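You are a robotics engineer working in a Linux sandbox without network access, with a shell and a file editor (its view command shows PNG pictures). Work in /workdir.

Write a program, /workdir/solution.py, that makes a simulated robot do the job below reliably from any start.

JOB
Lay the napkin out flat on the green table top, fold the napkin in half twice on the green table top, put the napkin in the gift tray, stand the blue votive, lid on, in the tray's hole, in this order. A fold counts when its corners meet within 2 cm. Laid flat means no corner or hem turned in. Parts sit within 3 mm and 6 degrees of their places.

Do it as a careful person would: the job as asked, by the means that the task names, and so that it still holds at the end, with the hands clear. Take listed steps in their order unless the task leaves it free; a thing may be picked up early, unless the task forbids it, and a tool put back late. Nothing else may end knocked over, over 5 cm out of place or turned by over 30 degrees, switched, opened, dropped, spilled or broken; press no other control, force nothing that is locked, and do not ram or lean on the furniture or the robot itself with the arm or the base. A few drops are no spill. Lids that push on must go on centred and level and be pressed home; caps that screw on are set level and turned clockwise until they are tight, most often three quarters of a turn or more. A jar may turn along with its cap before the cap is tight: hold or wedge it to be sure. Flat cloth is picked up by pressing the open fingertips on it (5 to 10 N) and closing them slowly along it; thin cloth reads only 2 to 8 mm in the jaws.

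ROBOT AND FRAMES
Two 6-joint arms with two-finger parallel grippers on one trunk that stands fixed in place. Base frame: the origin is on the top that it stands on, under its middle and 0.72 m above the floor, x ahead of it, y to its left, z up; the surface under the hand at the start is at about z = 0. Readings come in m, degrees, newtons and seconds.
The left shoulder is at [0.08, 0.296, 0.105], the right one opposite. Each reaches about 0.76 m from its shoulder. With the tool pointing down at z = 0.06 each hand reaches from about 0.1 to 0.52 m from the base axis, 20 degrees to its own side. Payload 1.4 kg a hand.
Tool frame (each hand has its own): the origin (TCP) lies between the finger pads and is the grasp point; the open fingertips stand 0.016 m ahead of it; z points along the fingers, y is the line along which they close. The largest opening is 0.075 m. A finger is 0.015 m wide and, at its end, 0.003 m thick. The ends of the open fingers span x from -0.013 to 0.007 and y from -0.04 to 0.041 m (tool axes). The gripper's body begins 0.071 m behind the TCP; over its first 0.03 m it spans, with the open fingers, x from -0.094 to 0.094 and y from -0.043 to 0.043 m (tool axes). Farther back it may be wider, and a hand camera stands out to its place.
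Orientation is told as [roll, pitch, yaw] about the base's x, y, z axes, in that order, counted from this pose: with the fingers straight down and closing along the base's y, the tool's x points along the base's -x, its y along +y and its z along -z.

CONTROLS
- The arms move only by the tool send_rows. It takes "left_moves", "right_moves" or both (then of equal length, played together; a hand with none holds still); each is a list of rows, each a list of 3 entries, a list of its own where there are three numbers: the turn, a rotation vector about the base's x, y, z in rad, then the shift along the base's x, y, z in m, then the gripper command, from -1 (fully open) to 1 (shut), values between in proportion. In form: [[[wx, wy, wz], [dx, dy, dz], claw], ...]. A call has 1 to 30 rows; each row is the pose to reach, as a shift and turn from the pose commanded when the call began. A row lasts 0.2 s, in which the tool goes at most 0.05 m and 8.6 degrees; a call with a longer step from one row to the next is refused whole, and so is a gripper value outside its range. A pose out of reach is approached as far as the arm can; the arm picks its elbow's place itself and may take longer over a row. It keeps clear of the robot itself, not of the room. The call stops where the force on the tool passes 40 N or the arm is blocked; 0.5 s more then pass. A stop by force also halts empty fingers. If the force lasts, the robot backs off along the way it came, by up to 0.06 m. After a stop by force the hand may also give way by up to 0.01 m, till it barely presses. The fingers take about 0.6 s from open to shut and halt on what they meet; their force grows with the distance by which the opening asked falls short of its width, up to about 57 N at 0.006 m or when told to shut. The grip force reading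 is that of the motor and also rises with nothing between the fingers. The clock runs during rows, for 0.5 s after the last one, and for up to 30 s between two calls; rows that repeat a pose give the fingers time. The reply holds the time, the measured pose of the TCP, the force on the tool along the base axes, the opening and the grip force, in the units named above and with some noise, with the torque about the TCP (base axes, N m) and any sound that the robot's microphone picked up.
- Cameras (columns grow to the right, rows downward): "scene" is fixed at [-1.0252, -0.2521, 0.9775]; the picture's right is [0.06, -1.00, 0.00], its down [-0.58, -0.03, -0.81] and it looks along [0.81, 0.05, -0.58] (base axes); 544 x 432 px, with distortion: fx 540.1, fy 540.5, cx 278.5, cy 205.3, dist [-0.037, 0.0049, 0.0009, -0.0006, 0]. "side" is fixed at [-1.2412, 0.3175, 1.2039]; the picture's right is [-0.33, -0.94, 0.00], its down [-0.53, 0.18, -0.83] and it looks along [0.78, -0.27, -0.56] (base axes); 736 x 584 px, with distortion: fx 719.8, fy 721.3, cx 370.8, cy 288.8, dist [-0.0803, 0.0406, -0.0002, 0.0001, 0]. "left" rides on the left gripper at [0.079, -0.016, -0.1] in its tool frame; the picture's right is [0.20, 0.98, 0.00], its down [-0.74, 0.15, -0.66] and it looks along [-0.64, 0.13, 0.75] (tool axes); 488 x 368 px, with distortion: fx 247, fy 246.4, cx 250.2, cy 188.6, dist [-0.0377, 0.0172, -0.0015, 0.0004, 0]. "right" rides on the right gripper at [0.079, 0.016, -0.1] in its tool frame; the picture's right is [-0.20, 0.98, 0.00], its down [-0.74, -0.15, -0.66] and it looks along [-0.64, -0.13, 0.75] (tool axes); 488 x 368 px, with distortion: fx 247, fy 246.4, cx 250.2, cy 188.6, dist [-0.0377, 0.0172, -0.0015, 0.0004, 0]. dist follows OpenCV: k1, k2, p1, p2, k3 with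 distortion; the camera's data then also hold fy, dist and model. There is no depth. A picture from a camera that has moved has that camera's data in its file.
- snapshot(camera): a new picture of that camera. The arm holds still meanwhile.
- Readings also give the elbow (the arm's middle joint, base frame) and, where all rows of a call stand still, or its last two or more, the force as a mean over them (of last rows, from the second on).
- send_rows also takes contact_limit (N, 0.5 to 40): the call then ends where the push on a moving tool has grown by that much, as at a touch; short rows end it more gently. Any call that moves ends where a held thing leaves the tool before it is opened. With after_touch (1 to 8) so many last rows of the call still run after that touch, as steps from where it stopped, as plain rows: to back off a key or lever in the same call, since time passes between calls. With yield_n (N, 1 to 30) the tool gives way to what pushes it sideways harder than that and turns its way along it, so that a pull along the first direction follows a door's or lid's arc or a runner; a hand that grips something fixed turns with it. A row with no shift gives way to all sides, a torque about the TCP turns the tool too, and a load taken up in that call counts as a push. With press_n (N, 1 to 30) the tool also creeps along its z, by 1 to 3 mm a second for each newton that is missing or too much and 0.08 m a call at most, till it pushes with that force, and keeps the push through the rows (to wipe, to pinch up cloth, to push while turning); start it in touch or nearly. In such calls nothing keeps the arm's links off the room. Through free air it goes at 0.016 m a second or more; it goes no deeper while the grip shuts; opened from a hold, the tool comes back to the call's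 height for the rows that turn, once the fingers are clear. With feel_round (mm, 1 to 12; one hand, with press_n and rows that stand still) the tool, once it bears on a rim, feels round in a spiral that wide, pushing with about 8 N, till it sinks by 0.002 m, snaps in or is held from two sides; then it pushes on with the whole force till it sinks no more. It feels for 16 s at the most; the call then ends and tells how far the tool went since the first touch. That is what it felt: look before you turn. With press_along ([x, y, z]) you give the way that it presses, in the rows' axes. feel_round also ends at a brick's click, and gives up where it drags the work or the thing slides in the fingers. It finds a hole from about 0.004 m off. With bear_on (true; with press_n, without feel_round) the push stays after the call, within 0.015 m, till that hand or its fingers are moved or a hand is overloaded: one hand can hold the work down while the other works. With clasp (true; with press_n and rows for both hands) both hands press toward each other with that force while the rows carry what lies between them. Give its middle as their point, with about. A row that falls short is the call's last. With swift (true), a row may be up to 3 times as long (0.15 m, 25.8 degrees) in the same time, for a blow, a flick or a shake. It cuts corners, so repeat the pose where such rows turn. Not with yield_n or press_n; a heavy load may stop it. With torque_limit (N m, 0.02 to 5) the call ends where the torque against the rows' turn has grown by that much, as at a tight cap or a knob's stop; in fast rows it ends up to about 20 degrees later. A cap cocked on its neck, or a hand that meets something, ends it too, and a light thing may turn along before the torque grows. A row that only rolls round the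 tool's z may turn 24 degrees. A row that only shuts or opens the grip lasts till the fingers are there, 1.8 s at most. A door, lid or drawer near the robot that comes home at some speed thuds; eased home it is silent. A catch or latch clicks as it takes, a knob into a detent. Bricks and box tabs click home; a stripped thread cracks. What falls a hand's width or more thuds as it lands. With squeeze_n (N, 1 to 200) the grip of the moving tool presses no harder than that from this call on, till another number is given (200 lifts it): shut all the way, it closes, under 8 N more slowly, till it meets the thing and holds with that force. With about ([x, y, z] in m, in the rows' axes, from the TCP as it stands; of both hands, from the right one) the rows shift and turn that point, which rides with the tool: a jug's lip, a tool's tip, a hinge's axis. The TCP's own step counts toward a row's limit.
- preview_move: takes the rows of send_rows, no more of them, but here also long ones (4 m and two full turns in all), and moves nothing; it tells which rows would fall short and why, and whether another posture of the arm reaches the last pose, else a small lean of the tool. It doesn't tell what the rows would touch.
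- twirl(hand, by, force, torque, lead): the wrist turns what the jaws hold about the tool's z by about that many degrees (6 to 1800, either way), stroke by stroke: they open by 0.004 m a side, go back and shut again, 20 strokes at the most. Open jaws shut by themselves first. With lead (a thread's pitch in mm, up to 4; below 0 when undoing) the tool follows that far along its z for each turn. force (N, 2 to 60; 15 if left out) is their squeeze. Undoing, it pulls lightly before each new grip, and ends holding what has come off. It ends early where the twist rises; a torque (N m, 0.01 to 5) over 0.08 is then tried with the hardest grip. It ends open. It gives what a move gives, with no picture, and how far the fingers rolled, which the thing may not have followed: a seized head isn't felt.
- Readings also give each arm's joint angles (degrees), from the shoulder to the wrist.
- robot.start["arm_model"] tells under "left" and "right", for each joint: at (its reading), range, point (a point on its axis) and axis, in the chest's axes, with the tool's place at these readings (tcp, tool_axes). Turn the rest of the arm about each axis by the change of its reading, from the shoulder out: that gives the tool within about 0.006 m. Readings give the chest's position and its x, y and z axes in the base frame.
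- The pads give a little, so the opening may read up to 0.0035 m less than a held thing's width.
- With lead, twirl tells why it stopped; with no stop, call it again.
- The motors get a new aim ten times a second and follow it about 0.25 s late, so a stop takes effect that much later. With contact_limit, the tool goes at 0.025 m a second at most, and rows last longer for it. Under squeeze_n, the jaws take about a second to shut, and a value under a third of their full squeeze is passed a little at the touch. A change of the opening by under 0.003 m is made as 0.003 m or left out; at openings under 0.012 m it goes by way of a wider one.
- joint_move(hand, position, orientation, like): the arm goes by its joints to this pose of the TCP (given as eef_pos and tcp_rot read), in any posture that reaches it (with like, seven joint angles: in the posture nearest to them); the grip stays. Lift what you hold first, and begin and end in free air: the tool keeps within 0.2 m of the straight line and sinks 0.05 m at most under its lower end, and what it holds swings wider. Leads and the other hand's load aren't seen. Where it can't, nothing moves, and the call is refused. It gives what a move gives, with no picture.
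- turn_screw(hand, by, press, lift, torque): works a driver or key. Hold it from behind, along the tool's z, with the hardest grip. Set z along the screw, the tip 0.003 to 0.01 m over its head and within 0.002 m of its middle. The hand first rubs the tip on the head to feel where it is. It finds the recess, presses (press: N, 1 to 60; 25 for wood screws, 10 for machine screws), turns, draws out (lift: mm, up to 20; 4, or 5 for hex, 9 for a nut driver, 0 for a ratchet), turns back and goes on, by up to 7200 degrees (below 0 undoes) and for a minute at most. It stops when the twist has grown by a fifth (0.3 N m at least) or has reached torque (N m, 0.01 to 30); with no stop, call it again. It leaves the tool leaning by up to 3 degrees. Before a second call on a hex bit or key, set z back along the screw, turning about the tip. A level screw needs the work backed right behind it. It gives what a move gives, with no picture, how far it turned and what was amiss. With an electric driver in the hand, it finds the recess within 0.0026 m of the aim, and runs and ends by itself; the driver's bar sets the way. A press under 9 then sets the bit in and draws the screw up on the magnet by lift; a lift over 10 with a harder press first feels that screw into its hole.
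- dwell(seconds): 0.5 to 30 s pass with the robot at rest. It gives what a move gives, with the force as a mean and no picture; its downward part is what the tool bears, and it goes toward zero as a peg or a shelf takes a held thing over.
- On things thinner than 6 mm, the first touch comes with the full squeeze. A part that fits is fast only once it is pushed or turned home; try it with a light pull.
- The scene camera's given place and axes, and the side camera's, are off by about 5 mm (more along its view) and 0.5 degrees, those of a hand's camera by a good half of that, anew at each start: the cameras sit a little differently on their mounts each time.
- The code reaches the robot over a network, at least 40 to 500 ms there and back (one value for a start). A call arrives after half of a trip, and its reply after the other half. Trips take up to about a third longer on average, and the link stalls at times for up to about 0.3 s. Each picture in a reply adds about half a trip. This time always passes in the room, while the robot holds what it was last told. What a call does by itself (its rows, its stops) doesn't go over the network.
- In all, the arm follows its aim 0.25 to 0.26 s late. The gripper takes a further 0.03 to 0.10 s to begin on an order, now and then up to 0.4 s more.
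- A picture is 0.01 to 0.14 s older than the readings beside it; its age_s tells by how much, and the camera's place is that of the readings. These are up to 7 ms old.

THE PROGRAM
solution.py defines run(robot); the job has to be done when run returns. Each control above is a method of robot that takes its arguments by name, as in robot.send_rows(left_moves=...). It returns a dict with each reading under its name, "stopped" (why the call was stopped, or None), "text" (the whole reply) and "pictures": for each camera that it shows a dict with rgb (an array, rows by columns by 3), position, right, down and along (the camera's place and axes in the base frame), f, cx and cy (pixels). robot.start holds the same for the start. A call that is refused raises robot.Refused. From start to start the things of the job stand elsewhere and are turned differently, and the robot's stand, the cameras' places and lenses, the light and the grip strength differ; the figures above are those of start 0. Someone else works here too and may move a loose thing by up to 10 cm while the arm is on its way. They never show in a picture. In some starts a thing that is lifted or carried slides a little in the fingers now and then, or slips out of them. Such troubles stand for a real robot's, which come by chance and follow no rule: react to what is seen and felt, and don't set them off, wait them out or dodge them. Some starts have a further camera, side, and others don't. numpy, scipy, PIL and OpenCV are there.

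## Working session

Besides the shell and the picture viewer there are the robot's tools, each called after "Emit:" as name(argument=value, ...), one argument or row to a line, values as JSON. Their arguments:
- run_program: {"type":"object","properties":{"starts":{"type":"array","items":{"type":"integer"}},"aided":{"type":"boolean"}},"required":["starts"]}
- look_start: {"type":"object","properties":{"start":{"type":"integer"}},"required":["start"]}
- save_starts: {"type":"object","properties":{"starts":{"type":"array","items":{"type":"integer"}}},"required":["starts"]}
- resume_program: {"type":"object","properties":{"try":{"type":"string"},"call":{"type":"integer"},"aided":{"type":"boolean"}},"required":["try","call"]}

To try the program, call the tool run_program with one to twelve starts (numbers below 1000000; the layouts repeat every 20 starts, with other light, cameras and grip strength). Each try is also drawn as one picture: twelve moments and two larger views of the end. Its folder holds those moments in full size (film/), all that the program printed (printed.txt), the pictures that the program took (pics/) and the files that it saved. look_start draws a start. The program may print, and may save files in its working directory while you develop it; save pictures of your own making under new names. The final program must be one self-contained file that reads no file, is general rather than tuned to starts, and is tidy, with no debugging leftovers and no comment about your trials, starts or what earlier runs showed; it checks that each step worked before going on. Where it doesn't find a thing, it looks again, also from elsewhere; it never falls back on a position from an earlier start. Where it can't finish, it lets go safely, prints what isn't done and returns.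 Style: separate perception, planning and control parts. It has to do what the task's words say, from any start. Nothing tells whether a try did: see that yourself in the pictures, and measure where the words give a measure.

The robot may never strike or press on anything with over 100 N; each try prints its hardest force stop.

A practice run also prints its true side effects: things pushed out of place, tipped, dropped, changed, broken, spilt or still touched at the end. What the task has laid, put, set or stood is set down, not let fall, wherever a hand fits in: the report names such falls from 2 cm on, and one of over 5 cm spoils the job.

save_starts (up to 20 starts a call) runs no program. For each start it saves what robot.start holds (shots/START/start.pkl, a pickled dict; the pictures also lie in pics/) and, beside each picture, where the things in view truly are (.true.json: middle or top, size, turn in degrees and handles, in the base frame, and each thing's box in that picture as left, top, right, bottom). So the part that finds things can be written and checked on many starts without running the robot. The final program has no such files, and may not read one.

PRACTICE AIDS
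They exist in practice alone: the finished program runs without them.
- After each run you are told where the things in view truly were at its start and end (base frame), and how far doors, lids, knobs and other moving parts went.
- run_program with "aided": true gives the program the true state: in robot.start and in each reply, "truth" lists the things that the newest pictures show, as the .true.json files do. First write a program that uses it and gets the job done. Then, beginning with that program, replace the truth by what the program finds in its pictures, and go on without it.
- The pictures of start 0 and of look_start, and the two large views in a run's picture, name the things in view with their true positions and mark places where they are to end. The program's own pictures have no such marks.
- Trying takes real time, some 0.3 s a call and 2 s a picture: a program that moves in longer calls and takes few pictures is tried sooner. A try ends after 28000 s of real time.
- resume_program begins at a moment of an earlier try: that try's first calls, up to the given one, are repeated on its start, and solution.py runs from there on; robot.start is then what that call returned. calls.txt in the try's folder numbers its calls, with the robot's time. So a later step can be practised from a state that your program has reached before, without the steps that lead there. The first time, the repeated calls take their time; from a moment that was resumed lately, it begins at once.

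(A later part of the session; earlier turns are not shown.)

```bash
cd /workdir; wc -l src/*.py lib/*.py; cat lib/dev.py lib/exp.py
```

```text
    98 src/a_head.py
   245 src/b_kin.py
   175 src/c_motion.py
    82 src/d_camera.py
    46 src/e_viewplan.py
   106 src/f_colour.py
   123 src/g_calib.py
    58 src/h_eyes.py
   193 src/i_cloth.py
   171 src/i_things.py
    97 src/j_grip.py
   127 src/k_flatplan.py
   103 src/k_foldplan.py
    40 src/k_partplan.py
   204 src/m_hands.py
   144 src/n_parts.py
   139 src/p_job.py
    28 lib/cam.py
    22 lib/cview.py
    38 lib/dev.py
    22 lib/draw.py
    80 lib/exp.py
    40 lib/fake.py
     7 lib/hs.py
     9 lib/last.py
    51 lib/posefit.py
    78 lib/rob.py
    17 lib/show.py
    19 lib/sv.py
    11 lib/tv.py
   117 lib/x.py
  2690 total
import pickle, glob, numpy as np, builtins, time, copy
for f in sorted(glob.glob('/workdir/src/[a-y]_*.py')): exec(compile(open(f).read(),f,'exec'))
np.set_printoptions(precision=3,suppress=True,linewidth=170)
S0=pickle.load(open('/workdir/shots/0/start.pkl','rb'));MODEL=S0['arm_model']
R=np.radians
def log(*a,**k):
    with open('log.txt','a') as f: builtins.print(*a,file=f,**k)
def slim(r): return {k:v for k,v in r.items() if k not in('pictures','text','arm_model','truth')}
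class DevEyes(Eyes):
    """saves every prepared view"""
    def __init__(s,m,start): s.shots=[];s.tag='start';s.truth=start.get('truth');super().__init__(m,start)
    def picture(s,c):
        r=s.motion.robot.snapshot(camera=c);s.truth=r.get('truth');return s._prepare(c,r['pictures'][c])
    def _prepare(s,c,p):
        v=super()._prepare(c,p)
        rec=dict(cam=c,tag=s.tag,pic=p,truth=s.truth,state=slim(s.motion.reply),place=v.place,axes=v.axes,free=np.packbits(v.free),tint=v.colours.tint)
        with open('shots.pkl','ab') as f: pickle.dump(rec,f)
        v.index=len(s.shots);s.shots.append(1);return v
    def nap(s):
        for t in s.truth or []:
            if t['name']=='napkin':return t
def load_shots(run):
    out=[]
    with open(f'/workdir/runs/{run}/shots.pkl','rb') as f:
        while True:
            try: out.append(pickle.load(f))
            except EOFError: break
    return out[0] if isinstance(out[0],list) else out
def view_of(s):
    v=View(s['pic'])
    if 'place' in s:
        v.place,v.axes=s['place'],s['axes'];v.free=np.unpackbits(s['free'])[:v.free.size].reshape(v.free.shape)>0
    v.colours=Colours(v,s.get('tint'));return v
def truth_of(s,name='napkin'):
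    for t in s['truth'] or []:
        if t['name']==name and 'centre' in t:return t
def say(m,h,tag=''):
    L=m.reply;log(tag,h,L['clock'],'aim',m.aim(h)[0],'tip',m.tip(h)[0],'F',L[h+'_force'],'open',L[h+'_opening'],L[h+'_gripper_force'],(L['stopped'] or '')[:70])
"""development wrappers: logging of every step"""
from dev import *
import dev
L,Rr=HANDS
class Spy:
    def __init__(s,rb): s.rb=rb;s.start=rb.start;s.Refused=rb.Refused;s.n=0
    def __getattr__(s,k):
        f=getattr(s.rb,k)
        def g(**o):
            r=f(**o);s.n+=1
            st=r.get('stopped');short=[l for l in r.get('text','').split('\n') if 'short' in l or 'keep' in l or 'sound' in l.lower()]
            if (st and 'contact_limit' not in o) or short: log('   !',k,r.get('clock'),(st or '')[:160],[x[:200] for x in short])
            return r
        return g
def wrapm(obj,name,after,before=None):
    f=getattr(obj,name)
    def g(*a,**k):
        if before:before(*a,**k)
        r=f(*a,**k)
        if after:after(r,*a,**k)
        return r
    setattr(obj,name,g)
def mm(x):return (1000*np.asarray(x)).round().astype(int).tolist()
def spread_of(P): return round(1000*cdist(P[:,:2],P[:,:2]).max())
def fold_gaps(P):
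    d=np.linalg.norm(P[:,:2]-np.roll(P,-1,0)[:,:2],axis=1);return mm(d[::2] if d[::2].sum()<d[1::2].sum() else d[1::2])
def setup(robot,resume=None):
    st=robot.start;spy=Spy(robot);m=Motion(spy,MODEL)
    if st['clock']>0:
        K=pickle.load(open(f'/workdir/runs/{resume}/calib.pkl','rb'))
        for h in HANDS:
            o=m.reply[h+'_opening'];m.opening[h]=0 if o<.012 else o
        e=DevEyes.__new__(DevEyes);e.motion=m;e.shots=[];e.tag='';e.truth=st.get('truth');e.tints,room,e.calibration=K
        e.cameras=e.calibration.cameras;e.room=Room(room.table_back,[a.chain.foot for a in m.arms.values()])
        for h,a in e.calibration.arms.items():m.arms[h].offset,m.arms[h].base,m.arms[h].room=a.offset,a.base,e.room
        e.calibration.arms=m.arms
    else: e=DevEyes(m,st)
    J=Job(m,e);H=J.hands;P=J.parts;n=[0];clock=lambda:f"t{m.reply['clock']:.0f} #{spy.n}";K={};J.K=K;J.clock=clock
    def tr(r,c):
        for t in e.truth or []:
            if 'centre' in t:K[t['name'][-3:]]=t
    wrapm(e,'picture',tr)
    def pre(*a,**k): e.tag=f's{n[0]}';n[0]+=1
    def sv(M,*a,**k):
        pickle.dump((e.tints,e.room,e.calibration),open('calib.pkl','wb'));T=K.get('kin');cs=M.corners();out=[]
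        for c in cs:
            t='-'
            if T:
                Q=np.array(T['own_corners']);G=c.eye+(Q-c.eye)*((c.eye[2]-.001)/(c.eye[2]-Q[:,2:]));d=np.linalg.norm(G[:,:2]-c.point,axis=1)
                if d.min()<.012:t=int(d.argmin())
            if c.score>.2 or t!='-':out.append(f"{c.score:.2f}{'W' if c.hem else 'O'}{c.hemmed_side}:{t}")
        box=M.quadrangle()
        log('SURVEY',e.tag,clock(),'views',len(M.views),'area %.2f'%(M.area/SIDE**2),mm(np.linalg.norm(box-np.roll(box,-1,0),axis=1)),T and T['lies_open'],*out)
        if T:Q=np.array(T['own_corners']);log('    true',mm(Q),mm(np.linalg.norm(Q-np.roll(Q,-1,0),axis=1)),spread_of(Q))
        e.tag='close'
    wrapm(J,'survey',sv,pre)
    def pl(r,ps,*a):
        for h,p in ps.items():log('   pinch',h[0],clock(),mm(p.place),'lean %.0f yaw %.0f'%(np.degrees(np.arcsin(p.axes[2,0])),np.degrees(yaw_of(p.axes))),'tip',mm(m.tip(h)[0]),m.reply[h+'_opening'],'OK' if r else 'FAIL')
    wrapm(H,'pinch',pl)
    wrapm(H,'look_again',lambda r,h,*a:r or log('   moved',h));wrapm(H,'hover',lambda r,ps:r or log('   no hover'))
    def sp(s,*a):
        log('SPREAD',''.join('C' if x.corner else 'p' for x in s.holds),'promise %.2f width %.3f-%.3f trail %.0f cost %.2f'%(s.promise,s.width,s.widest,np.degrees(s.lay.trail),s.carry.cost),
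            [mm(x.point) for x in s.holds],'askew',[round(np.degrees(wrap(yaw_of(s.carry.take[h].axes)+np.pi/2-x.line,np.pi))) for h,x in zip(s.lay.hands,s.holds)])
    wrapm(H,'spread',lambda r,*a:r or log(' spread FAILED',clock()),sp)
    wrapm(H,'streak',lambda r,*a:log(' streak done',r,clock()),lambda h,*a:log('STREAK',h))
    wrapm(H,'fold',lambda r,*a:log(' fold done',r,clock()),lambda *a:log('FOLD',clock()))
    wrapm(H,'deliver',lambda r,*a:log(' deliver done',r,clock()),lambda *a:log('DELIVER',clock()))
    wrapm(H,'through',lambda r,st,**k:r or 'contact_limit' in k or log('   through failed',m.reply['left_opening'],m.reply['right_opening'],mm(m.tip(L)[0]),mm(m.tip(Rr)[0])))
    def gl(r,goals,*a,**k):
        if r and 'contact_limit' not in k:log('   go:',r[:60],{h[0]:mm(m.aim(h)[0]) for h in goals})
        if k.get('contact_limit')==7:log('   stretch',bool(r),mm(m.tip(L)[0]-m.tip(Rr)[0]),m.reply['left_force'],m.reply['right_force'])
    wrapm(m,'go',gl);wrapm(m,'travel',lambda r,h,*a,**k:r and log('   travel:',list(h),r[:60]))
    def st(tag,r=None):log('  ',tag,clock(),r,'tip',mm(m.tip(Rr)[0]),m.reply['right_opening'],*[f"{k} {mm(K[k]['centre'])} {K[k]['tilt']}" for k in('lid','dle') if k in K])
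    wrapm(P,'search',lambda r,name,*a:st('found '+name,mm(r[0].place)),lambda name,*a:setattr(e,'tag','find'+name[0]))
    wrapm(P,'take',lambda r,*a:st('took',r and mm(r.place)),lambda *a:setattr(e,'tag','take'))
    wrapm(P,'carry',lambda r,*a:r or st('carry failed'))
    wrapm(P,'lower',lambda r,*a:st('lowered',(mm(r[0].place),None if r[1] is None else mm(r[1]))),lambda *a:setattr(e,'tag','lower'))
    wrapm(P,'seat',lambda r,h,held,place,*a:st('seated',(r,mm(P.height(h,held)-place[2]))),lambda *a:setattr(e,'tag','seat'))
    wrapm(P,'set_back',lambda r,*a:st('set back'))
    return J
```

```bash
cd /workdir; cat src/p_job.py src/m_hands.py
```

```text
class Job:
    """The steps of the job, each checked by looking."""

    ROUNDS, TRIES = 6, 4

    def __init__(self, motion, eyes):
        self.motion, self.eyes = motion, eyes
        self.hands, self.parts = Hands(motion, eyes), Parts(motion, eyes)
        self.tray = self.votive = self.lid = None

    def survey(self, region):
        """Looks at the napkin, which is expected in that region, until its whole outline has been seen."""
        napkin = ClothMap([0.2, 0.0], 0.4, self.eyes.open_table)
        middle = region[:, 1].mean()
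        targets = {h: region[SIGN[h] * (region[:, 1] - middle) > -0.03] for h in HANDS}
        for count in range(4):
            for view in self.eyes.look(targets):
                napkin.add(view)
            rim = napkin.unseen_rim()
            if napkin.area < 0.004:
                targets = {h: disc_points([0.2, SIGN[h] * (0.1 + 0.08 * count)], 0.22) for h in HANDS}
            elif len(rim) < 60:
                break
            else:
                targets = {self.parts.nearest_hand(np.median(rim, axis=0)): rim[::len(rim) // 24]}
        if napkin.area < 0.004:
            raise Unfinished("the napkin was not found")
        return napkin

    def survey_anew(self):
        scene = ClothView(self.eyes.picture("scene"), [0.2, 0.0], 0.4, self.eyes.open_table, z=0.02)
        return self.survey(disc_points(np.median(scene.points[scene.cloth], axis=0) if scene.area > 0.002 else [0.2, 0.0], 0.17))

    @staticmethod
    def lies_flat(napkin):
        box = napkin.quadrangle()
        sides = np.linalg.norm(box - np.roll(box, 1, 0), axis=1)
        corners = [c.point for c in napkin.corners() if c.score > 0.15]
        return (napkin.area > 0.92 * SIDE ** 2 and np.all(np.abs(sides - SIDE) < 0.016) and len(corners) >= 4
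                and cdist(box, corners).min(1).max() < 0.016)

    def flatten(self, napkin):
        missed = []
        for _ in range(self.ROUNDS):
            if self.lies_flat(napkin):
                break
            spread = best_spread(napkin, self.motion.arms, missed)
            streak = None if spread else best_streak(napkin, self.motion.arms, missed)
            if spread and self.hands.spread(spread, napkin):
                napkin, missed = self.survey(spread.region()), []
            elif streak and self.hands.streak(*streak, napkin):
                napkin, missed = self.survey(disc_points([0.22, 0.0], 0.2)), []
            elif spread or streak:
                missed += [hold.point for hold in spread.holds] if spread else [streak[1].place]
                napkin = self.survey_anew()
            else:
                raise Unfinished("the napkin is out of reach")
        return napkin

    def fold(self, plan, napkin):
        fold = plan(napkin.quadrangle())
        done = self.hands.fold(fold, napkin)
        end = fold.lay[-1]
        length = np.linalg.norm(fold.pinches["left"].place - fold.pinches["right"].place) + 0.06
        region = np.array([at_height(end.centre + a * length / 2 * heading(end.line) + b * heading(fold.trail), 0.0)
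                           for a in np.linspace(-1, 1, 5) for b in (-0.02, 0.07, 0.16)])
        return done, self.survey(region)

    def find_tray(self):
        self.tray = self.parts.search("tray", lambda view: view.tray(), 0.15, self.tray)[0]

    def see_tray(self, view):
        self.tray = view.tray(self.tray) or view.tray() or self.tray
        return self.tray

    def put_in_tray(self, napkin):
        self.find_tray()
        hand = self.parts.nearest_hand(self.tray.place)
        self.hands.park(OTHER[hand])
        delivery = Delivery(self.motion.arms[hand], napkin.quadrangle(), self.tray)
        if delivery.slide:
            self.hands.slide(hand, delivery, napkin)
            napkin = self.survey(disc_points(delivery.slide_end.point[:2] - 0.065 * heading(delivery.yaw), 0.12))
            self.hands.park(OTHER[hand])
            delivery = Delivery(self.motion.arms[hand], napkin.quadrangle(), self.tray)
        return self.hands.deliver(hand, delivery, napkin, self.tray, lambda: self.see_tray(self.parts.see(hand)))

    def move_part(self, shape, pose, fin_yaw, target, clear, hover, force, home):
        """Takes the lid or the votive and seats it at the place that `target` tells, from a picture or from memory.
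        Returns whether it has been let go there."""
        parts, hand = self.parts, self.parts.nearest_hand(pose.place)
        cost, q = part_grip(self.motion.arms[hand], shape, pose, fin_yaw)
        held = parts.take(hand, shape, pose, q) if np.isfinite(cost) else None
        if held is None:
            return False
        for _ in range(3):
            if parts.carry(hand, shape, held, target(None), clear):
                held, place = parts.lower(hand, shape, held, target, [hover, hover])
                if place is not None and parts.seat(hand, held, place, force, home):
                    parts.let_go(hand, shape)
                    return True
            if not parts.holds(hand, shape):
                break
        parts.set_back(hand, shape, held, pose.place)
        return False

    def lid_seat(self, view):
        found = view and (view.round_thing_near(VOTIVE, self.votive) or view.round_thing(VOTIVE))
        self.votive = found or self.votive
        return self.votive.place + UP * LID_SEAT if found or not view else None

    def hole_floor(self, view):
        hole = view and view.hole(self.see_tray(view))
        return (hole.place if hole else self.tray.at(HOLE_MIDDLE)) + UP * (TRAY_FLOOR - HOLE_MIDDLE[2])

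    def put_lid_on(self):
        parts = self.parts
        for _ in range(self.TRIES):
            self.votive = parts.search("votive", lambda view: view.round_thing(VOTIVE), 0.03, self.votive)[0]
            self.lid, view = parts.search("lid", lambda view: view.round_thing(LID), 0.03, self.lid)
            if self.move_part(LID, self.lid, view.fin_yaw(self.lid), self.lid_seat, 0.088, 0.02, 10, -0.002):
                shut = parts.see(parts.nearest_hand(self.votive.place)).round_thing_near(SHUT_VOTIVE, self.votive)
                if shut:
                    self.votive = shut
                    return
        raise Unfinished("the lid is not on the votive")

    def stand_votive(self):
        parts = self.parts
        for _ in range(self.TRIES):
            self.find_tray()
            self.votive = parts.search("votive", lambda view: view.round_thing(SHUT_VOTIVE), 0.03, self.votive)[0]
            if self.move_part(SHUT_VOTIVE, self.votive, None, self.hole_floor, 0.058, 0.036, 6, 0.006):
                view = parts.see(parts.nearest_hand(self.tray.place))
                place = self.hole_floor(None)
                standing = view.round_thing_near(SHUT_VOTIVE, Pose(place))
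                if standing and np.linalg.norm(standing.place - place) < 0.01:
                    return
        raise Unfinished("the votive does not stand in the tray's hole")
class Hands:
    """What the hands do with cloth."""

    PINCH_PRESS, RELEASE_PRESS, SQUEEZE = 6, 3, 52
    THINNEST, TIGHT = 0.0004, 0.0045       # openings: with any cloth, and with all layers clamped
    FARTHEST = 0.38                        # hanging cloth stays in front of the sill

    def __init__(self, motion, eyes):
        self.motion, self.eyes = motion, eyes

    def park(self, hand, aside=0.12, roll=0.0):
        """Takes the hand out of the other one's way, to that far outside its own foot."""
        motion, arm = self.motion, self.motion.arms[hand]
        point = at_height(arm.chain.foot + [0.15, SIGN[hand] * aside], 0.15)
        motion.travel({hand: arm.reach(point, arm.easy_axes(point, arm.facing(point) + roll)[None])[0][0]}, FULL_OPENING)

    def holds_cloth(self, *hands):
        return all(self.THINNEST < self.motion.reading(h, "opening") < 0.02 for h in hands)

    def easy_move(self, hand, point, yaw):
        """A move to the point with a yaw as near to that one as the wrist allows."""
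        arm, point = self.motion.arms[hand], np.array(point, float)
        facing = arm.facing(point)
        return Move(point, arm.easy_axes(point, facing + np.clip(wrap(yaw - facing), -1.9, 1.9)))

    def through(self, stages, **options):
        """Takes both hands through the stages; returns whether they got there with the cloth."""
        return not self.motion.go({h: [stage[h] for stage in stages] for h in HANDS}, **options) and self.holds_cloth(*HANDS)

    def press(self, moves, force, speed=0.18, **options):
        """Sets the fingers on the table just below them and plays the moves, keeping up their push."""
        motion = self.motion
        paths = motion.plan(moves, speed, least_rows=3)[0]
        motion.play({h: [(motion.aimed_joints(h), motion.opening[h])] * 5 + path for h, path in paths.items()},
                    rest=1, press_n=force, press_along=[0, 0, -1], **options)

    def hover(self, pinches):
        """Brings the open hands above their pinches."""
        postures, neighbour = {}, None
        for hand, pinch in pinches.items():
            arm = self.motion.arms[hand]
            q, reached = arm.reach(at_height(pinch.place, 0.004), pinch.axes[None])
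            postures[hand], miss = arm.follow(at_height(pinch.place, 0.07), pinch.axes, q[0], neighbour)
            neighbour = arm.balls(postures[hand])
            if not reached[0] or miss > 0.02:
                return False
        return not self.motion.travel(postures, FULL_OPENING, floor=0.06)

    def look_again(self, hand, pinch, napkin):
        """Aims the pinch anew from close by. Returns whether the cloth is still where it was."""
        view = self.eyes.picture(hand)
        if pinch.corner:
            corners = ClothView(view, pinch.corner.point, 0.08, self.eyes.open_table).corners()
            offsets = [c.point - pinch.corner.point for c in corners if c.score > 0.6 * pinch.corner.score]
            offset = min(offsets, key=np.linalg.norm, default=np.ones(2))
            if np.linalg.norm(offset) < 0.012:
                pinch.place = pinch.place + offset
                return True
        return not napkin.has_moved(view, 0.02 if napkin.area < 0.31 * SIDE ** 2 else 0.007)

    def come_down(self, pinches, napkin):
        """Brings the open fingers down onto the cloth. With a map of the napkin, the hands look first."""
        if not self.hover(pinches) or napkin and not all(self.look_again(h, p, napkin) for h, p in pinches.items()):
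            return False
        return not self.motion.go({h: [Move(tip_over(p.place, z, p.axes), p.axes, p.opening) for z in (0.02, 0.006)]
                                   for h, p in pinches.items()}, speed=0.12, least_rows=2)

    def pinch(self, pinches, napkin=None):
        """Pinches up the cloth; returns whether all the hands hold it."""
        motion = self.motion
        if not self.come_down(pinches, napkin):
            return False
        self.press({h: [Move(motion.aim(h)[0] + at_height(p.gather, 0.0) * share, opening=p.opening * (1 - share))
                        for share in (0.5, 1.0)] for h, p in pinches.items()}, self.PINCH_PRESS, squeeze_n=self.SQUEEZE)
        return self.holds_cloth(*pinches)

    def unpinch(self, pinches, wider=0.014):
        """Undoes pinches on the table, the fingers wiping the cloth back to where they took it from."""
        motion = self.motion
        self.press({h: [Move(motion.aim(h)[0] - at_height(p.gather, 0.0) * share * (1 + wider / p.opening),
                             opening=(p.opening + wider) * share) for share in (0.4, 0.7, 1.0)] for h, p in pinches.items()},
                   self.RELEASE_PRESS)

    def put_down(self, pinches):
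        """Lowers whatever the hands hold to the table and lets go."""
        motion = self.motion
        shut = {h: p for h, p in pinches.items() if motion.opening[h] < 0.02}
        if shut and all(motion.aim(h)[0][2] < 0.02 for h in shut):
            return self.unpinch(shut, wider=0.004)
        for hand in sorted(shut, key=self.holds_cloth):
            point, axes = motion.aim(hand)
            if self.holds_cloth(hand):
                motion.go({hand: self.easy_move(hand, [np.clip(point[0] - point[2], 0.14, 0.28), point[1], 0.012], yaw_of(axes))})
            motion.go({hand: Move(opening=Hold.OPENING)}, least_rows=3)
            self.park(hand)

    def streak(self, hand, pinch, napkin):
        """Hangs the cloth from one pinch and draws it out across the middle of the table."""
        motion, sign = self.motion, SIGN[hand]
        self.park(OTHER[hand])
        if self.pinch({hand: pinch}, napkin):
            point, axes = motion.aim(hand)
            way = [at_height(point, 0.12)] + [[0.22, sign * y, z] for y, z in ((-0.14, 0.4), (0.0, 0.2), (0.13, 0.04), (0.17, 0.012))]
            if not motion.go({hand: [self.easy_move(hand, place, yaw_of(axes)) for place in way]}, speed=0.22):
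                motion.go({hand: Move(opening=Hold.OPENING)}, least_rows=3)
                return True
        self.put_down({hand: pinch})
        return False

    def spread(self, spread, napkin):
        """Hangs the cloth from two pinches, draws it taut and lays it down."""
        if self.pinch(spread.carry.take, napkin) and self._hang_and_lay(spread):
            self.unpinch(spread.carry.lay)
            return True
        self.put_down(spread.carry.take)
        return False

    def _hang_and_lay(self, spread):
        motion, carry, trail = self.motion, spread.carry, heading(spread.lay.trail)
        points, yaws = {h: motion.aim(h)[0] for h in HANDS}, {h: yaw_of(motion.aim(h)[1]) for h in HANDS}
        ends = {h: p.place + p.gather for h, p in carry.lay.items()}
        taken, laid = (points["left"] - points["right"])[:2], ends["left"] - ends["right"]
        middle, end = (points["left"] + points["right"])[:2] / 2, (ends["left"] + ends["right"]) / 2
        widest = np.linalg.norm(laid) - 0.002
        gap = max(widest - (spread.widest - spread.width), min(np.linalg.norm(taken), widest))
        swing = wrap(bearing(laid) - bearing(taken))

        def both(centre, z, gap, done=1.0):
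            """The hands that share of the way through their turn; one that would be too far swings round the other."""
            across = gap * heading(bearing(taken) + done * swing)
            places = {h: centre + SIGN[h] * across / 2 for h in HANDS}
            near, far = sorted(HANDS, key=lambda h: places[h][0])
            places[near][0] = np.clip(places[near][0], 0.07, self.FARTHEST)
            ahead = min(abs(across[0]), self.FARTHEST - places[near][0])
            places[far] = places[near] + [ahead, SIGN[far] * np.sign(across[1]) * np.sqrt(gap ** 2 - ahead ** 2)]
            back = wrap(bearing(places["left"] - places["right"]) - bearing(across))
            return {h: self.easy_move(h, at_height(places[h], z), yaws[h] + done * carry.turns[h] + back) for h in HANDS}

        over, top = np.array([0.21, end[1] + 0.15 * trail[1]]), 0.3 if spread.lay is SQUARE_LAY else 0.34
        first_gap = min(np.linalg.norm(taken), gap)
        if not self.through([{h: Move(points[h] + UP * 0.04) for h in HANDS}, both((2 * middle + over) / 3, 0.15, first_gap, 0.35),
                             both((middle + 2 * over) / 3, 0.24, (first_gap + gap) / 2, 0.7), both(over, top, gap)], speed=0.2):
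            return False
        if gap < widest - 0.004:
            taut = not self.through([both(over, top, widest)], contact_limit=7)
            gap = min(np.linalg.norm(motion.tip("left")[0] - motion.tip("right")[0]) - 0.008, widest) if taut else widest
        lowest = {h: Move(tip_over(end + SIGN[h] * gap / 2 * unit(laid), 0.008, p.axes), p.axes) for h, p in carry.lay.items()}
        low = {h: Move(move.point + at_height(0.009 * trail, 0.008), move.axes) for h, move in lowest.items()}
        return (self.through([both(end + 0.304 * trail, top - 0.017, gap)], speed=0.15, rest=3) and self.through(
            [both(end + 0.254 * trail, 0.24, gap), both(end + 0.044 * trail, 0.035, gap), low, lowest], speed=0.15))

    def clamps(self, hand):
        """Whether the fingers clamp all layers; they bite again if they have stopped on the loop."""
        motion = self.motion
        for _ in range(2):
            opening = motion.reading(hand, "opening")
            if opening > self.TIGHT:
                motion.go({hand: [Move(opening=opening + 0.004), Move(opening=0.0)]}, least_rows=2)
        return self.THINNEST < motion.reading(hand, "opening") <= self.TIGHT

    def pinch_in_turn(self, fold, napkin):
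        """For pinches too close for two upright hands: the right hand goes first, then leans out of the way."""
        left, right = fold.pinches["left"], fold.pinches["right"]
        self.park("left", aside=-0.1, roll=-1.3)
        if not (self.pinch({"right": right}, napkin) and self.clamps("right")):
            return False
        leaning = Abreast(fold.centre, fold.line + np.radians(15), 0.0, 50).axes("right")
        self.motion.go({"right": Move(at_height(self.motion.aim("right")[0], 0.014), leaning)})
        return self.pinch({"left": left})

    def fold(self, fold, napkin):
        """Makes the fold; returns whether the cloth was held till it lay on the table."""
        motion = self.motion
        close = np.linalg.norm(fold.pinches["left"].place - fold.pinches["right"].place) < 0.2
        if (self.pinch_in_turn(fold, napkin) if close else self.pinch(fold.pinches, napkin)) and all(map(self.clamps, HANDS)):
            gap = np.linalg.norm((motion.tip("left")[0] - motion.tip("right")[0])[:2]) + 0.006
            lift, lay = ([{h: stage.move(h, gap) for h in HANDS} for stage in stages] for stages in (fold.lift, fold.lay))
            if self.through(lift, speed=0.13, rest=2) and self.through(lay, speed=0.15):
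                back = at_height(-0.012 * heading(fold.trail), 0.0)
                motion.go({h: Move(motion.aim(h)[0] + back, opening=0.025) for h in HANDS}, least_rows=4)
                outward = left_of(heading(fold.trail)) * (0.03 if close else 0.0)
                motion.go({h: Move(motion.aim(h)[0] + back + at_height(SIGN[h] * outward, 0.06)) for h in HANDS})
                return True
        self.put_down(fold.pinches)
        return False

    def slide(self, hand, delivery, napkin):
        """Draws the folded napkin along the table under the fingertips."""
        if self.come_down({hand: delivery.slide}, napkin):
            end = delivery.slide_end
            self.press({hand: Move(at_height(end.point, self.motion.aim(hand)[0][2]), end.axes)}, self.RELEASE_PRESS, speed=0.07)

    def deliver(self, hand, delivery, napkin, tray, find_tray):
        """Draws the folded napkin into the tray, which `find_tray` finds again on the way."""
        motion = self.motion
        if self.pinch({hand: delivery.pinch}, napkin) and not motion.go({hand: delivery.approach(tray)}, speed=0.15, rest=1):
            tray = find_tray()
            if self.holds_cloth(hand) and not motion.go({hand: delivery.entry(tray)}, speed=0.15):
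                turned = yaw_of(motion.aim(hand)[1]) - delivery.yaw
                gather = turn(UP * turned)[:2, :2] @ delivery.pinch.gather
                self.unpinch({hand: Pinch(motion.aim(hand)[0], None, delivery.OPENING, gather)}, wider=0.004)
                return True
        self.put_down({hand: delivery.pinch})
        return False
```

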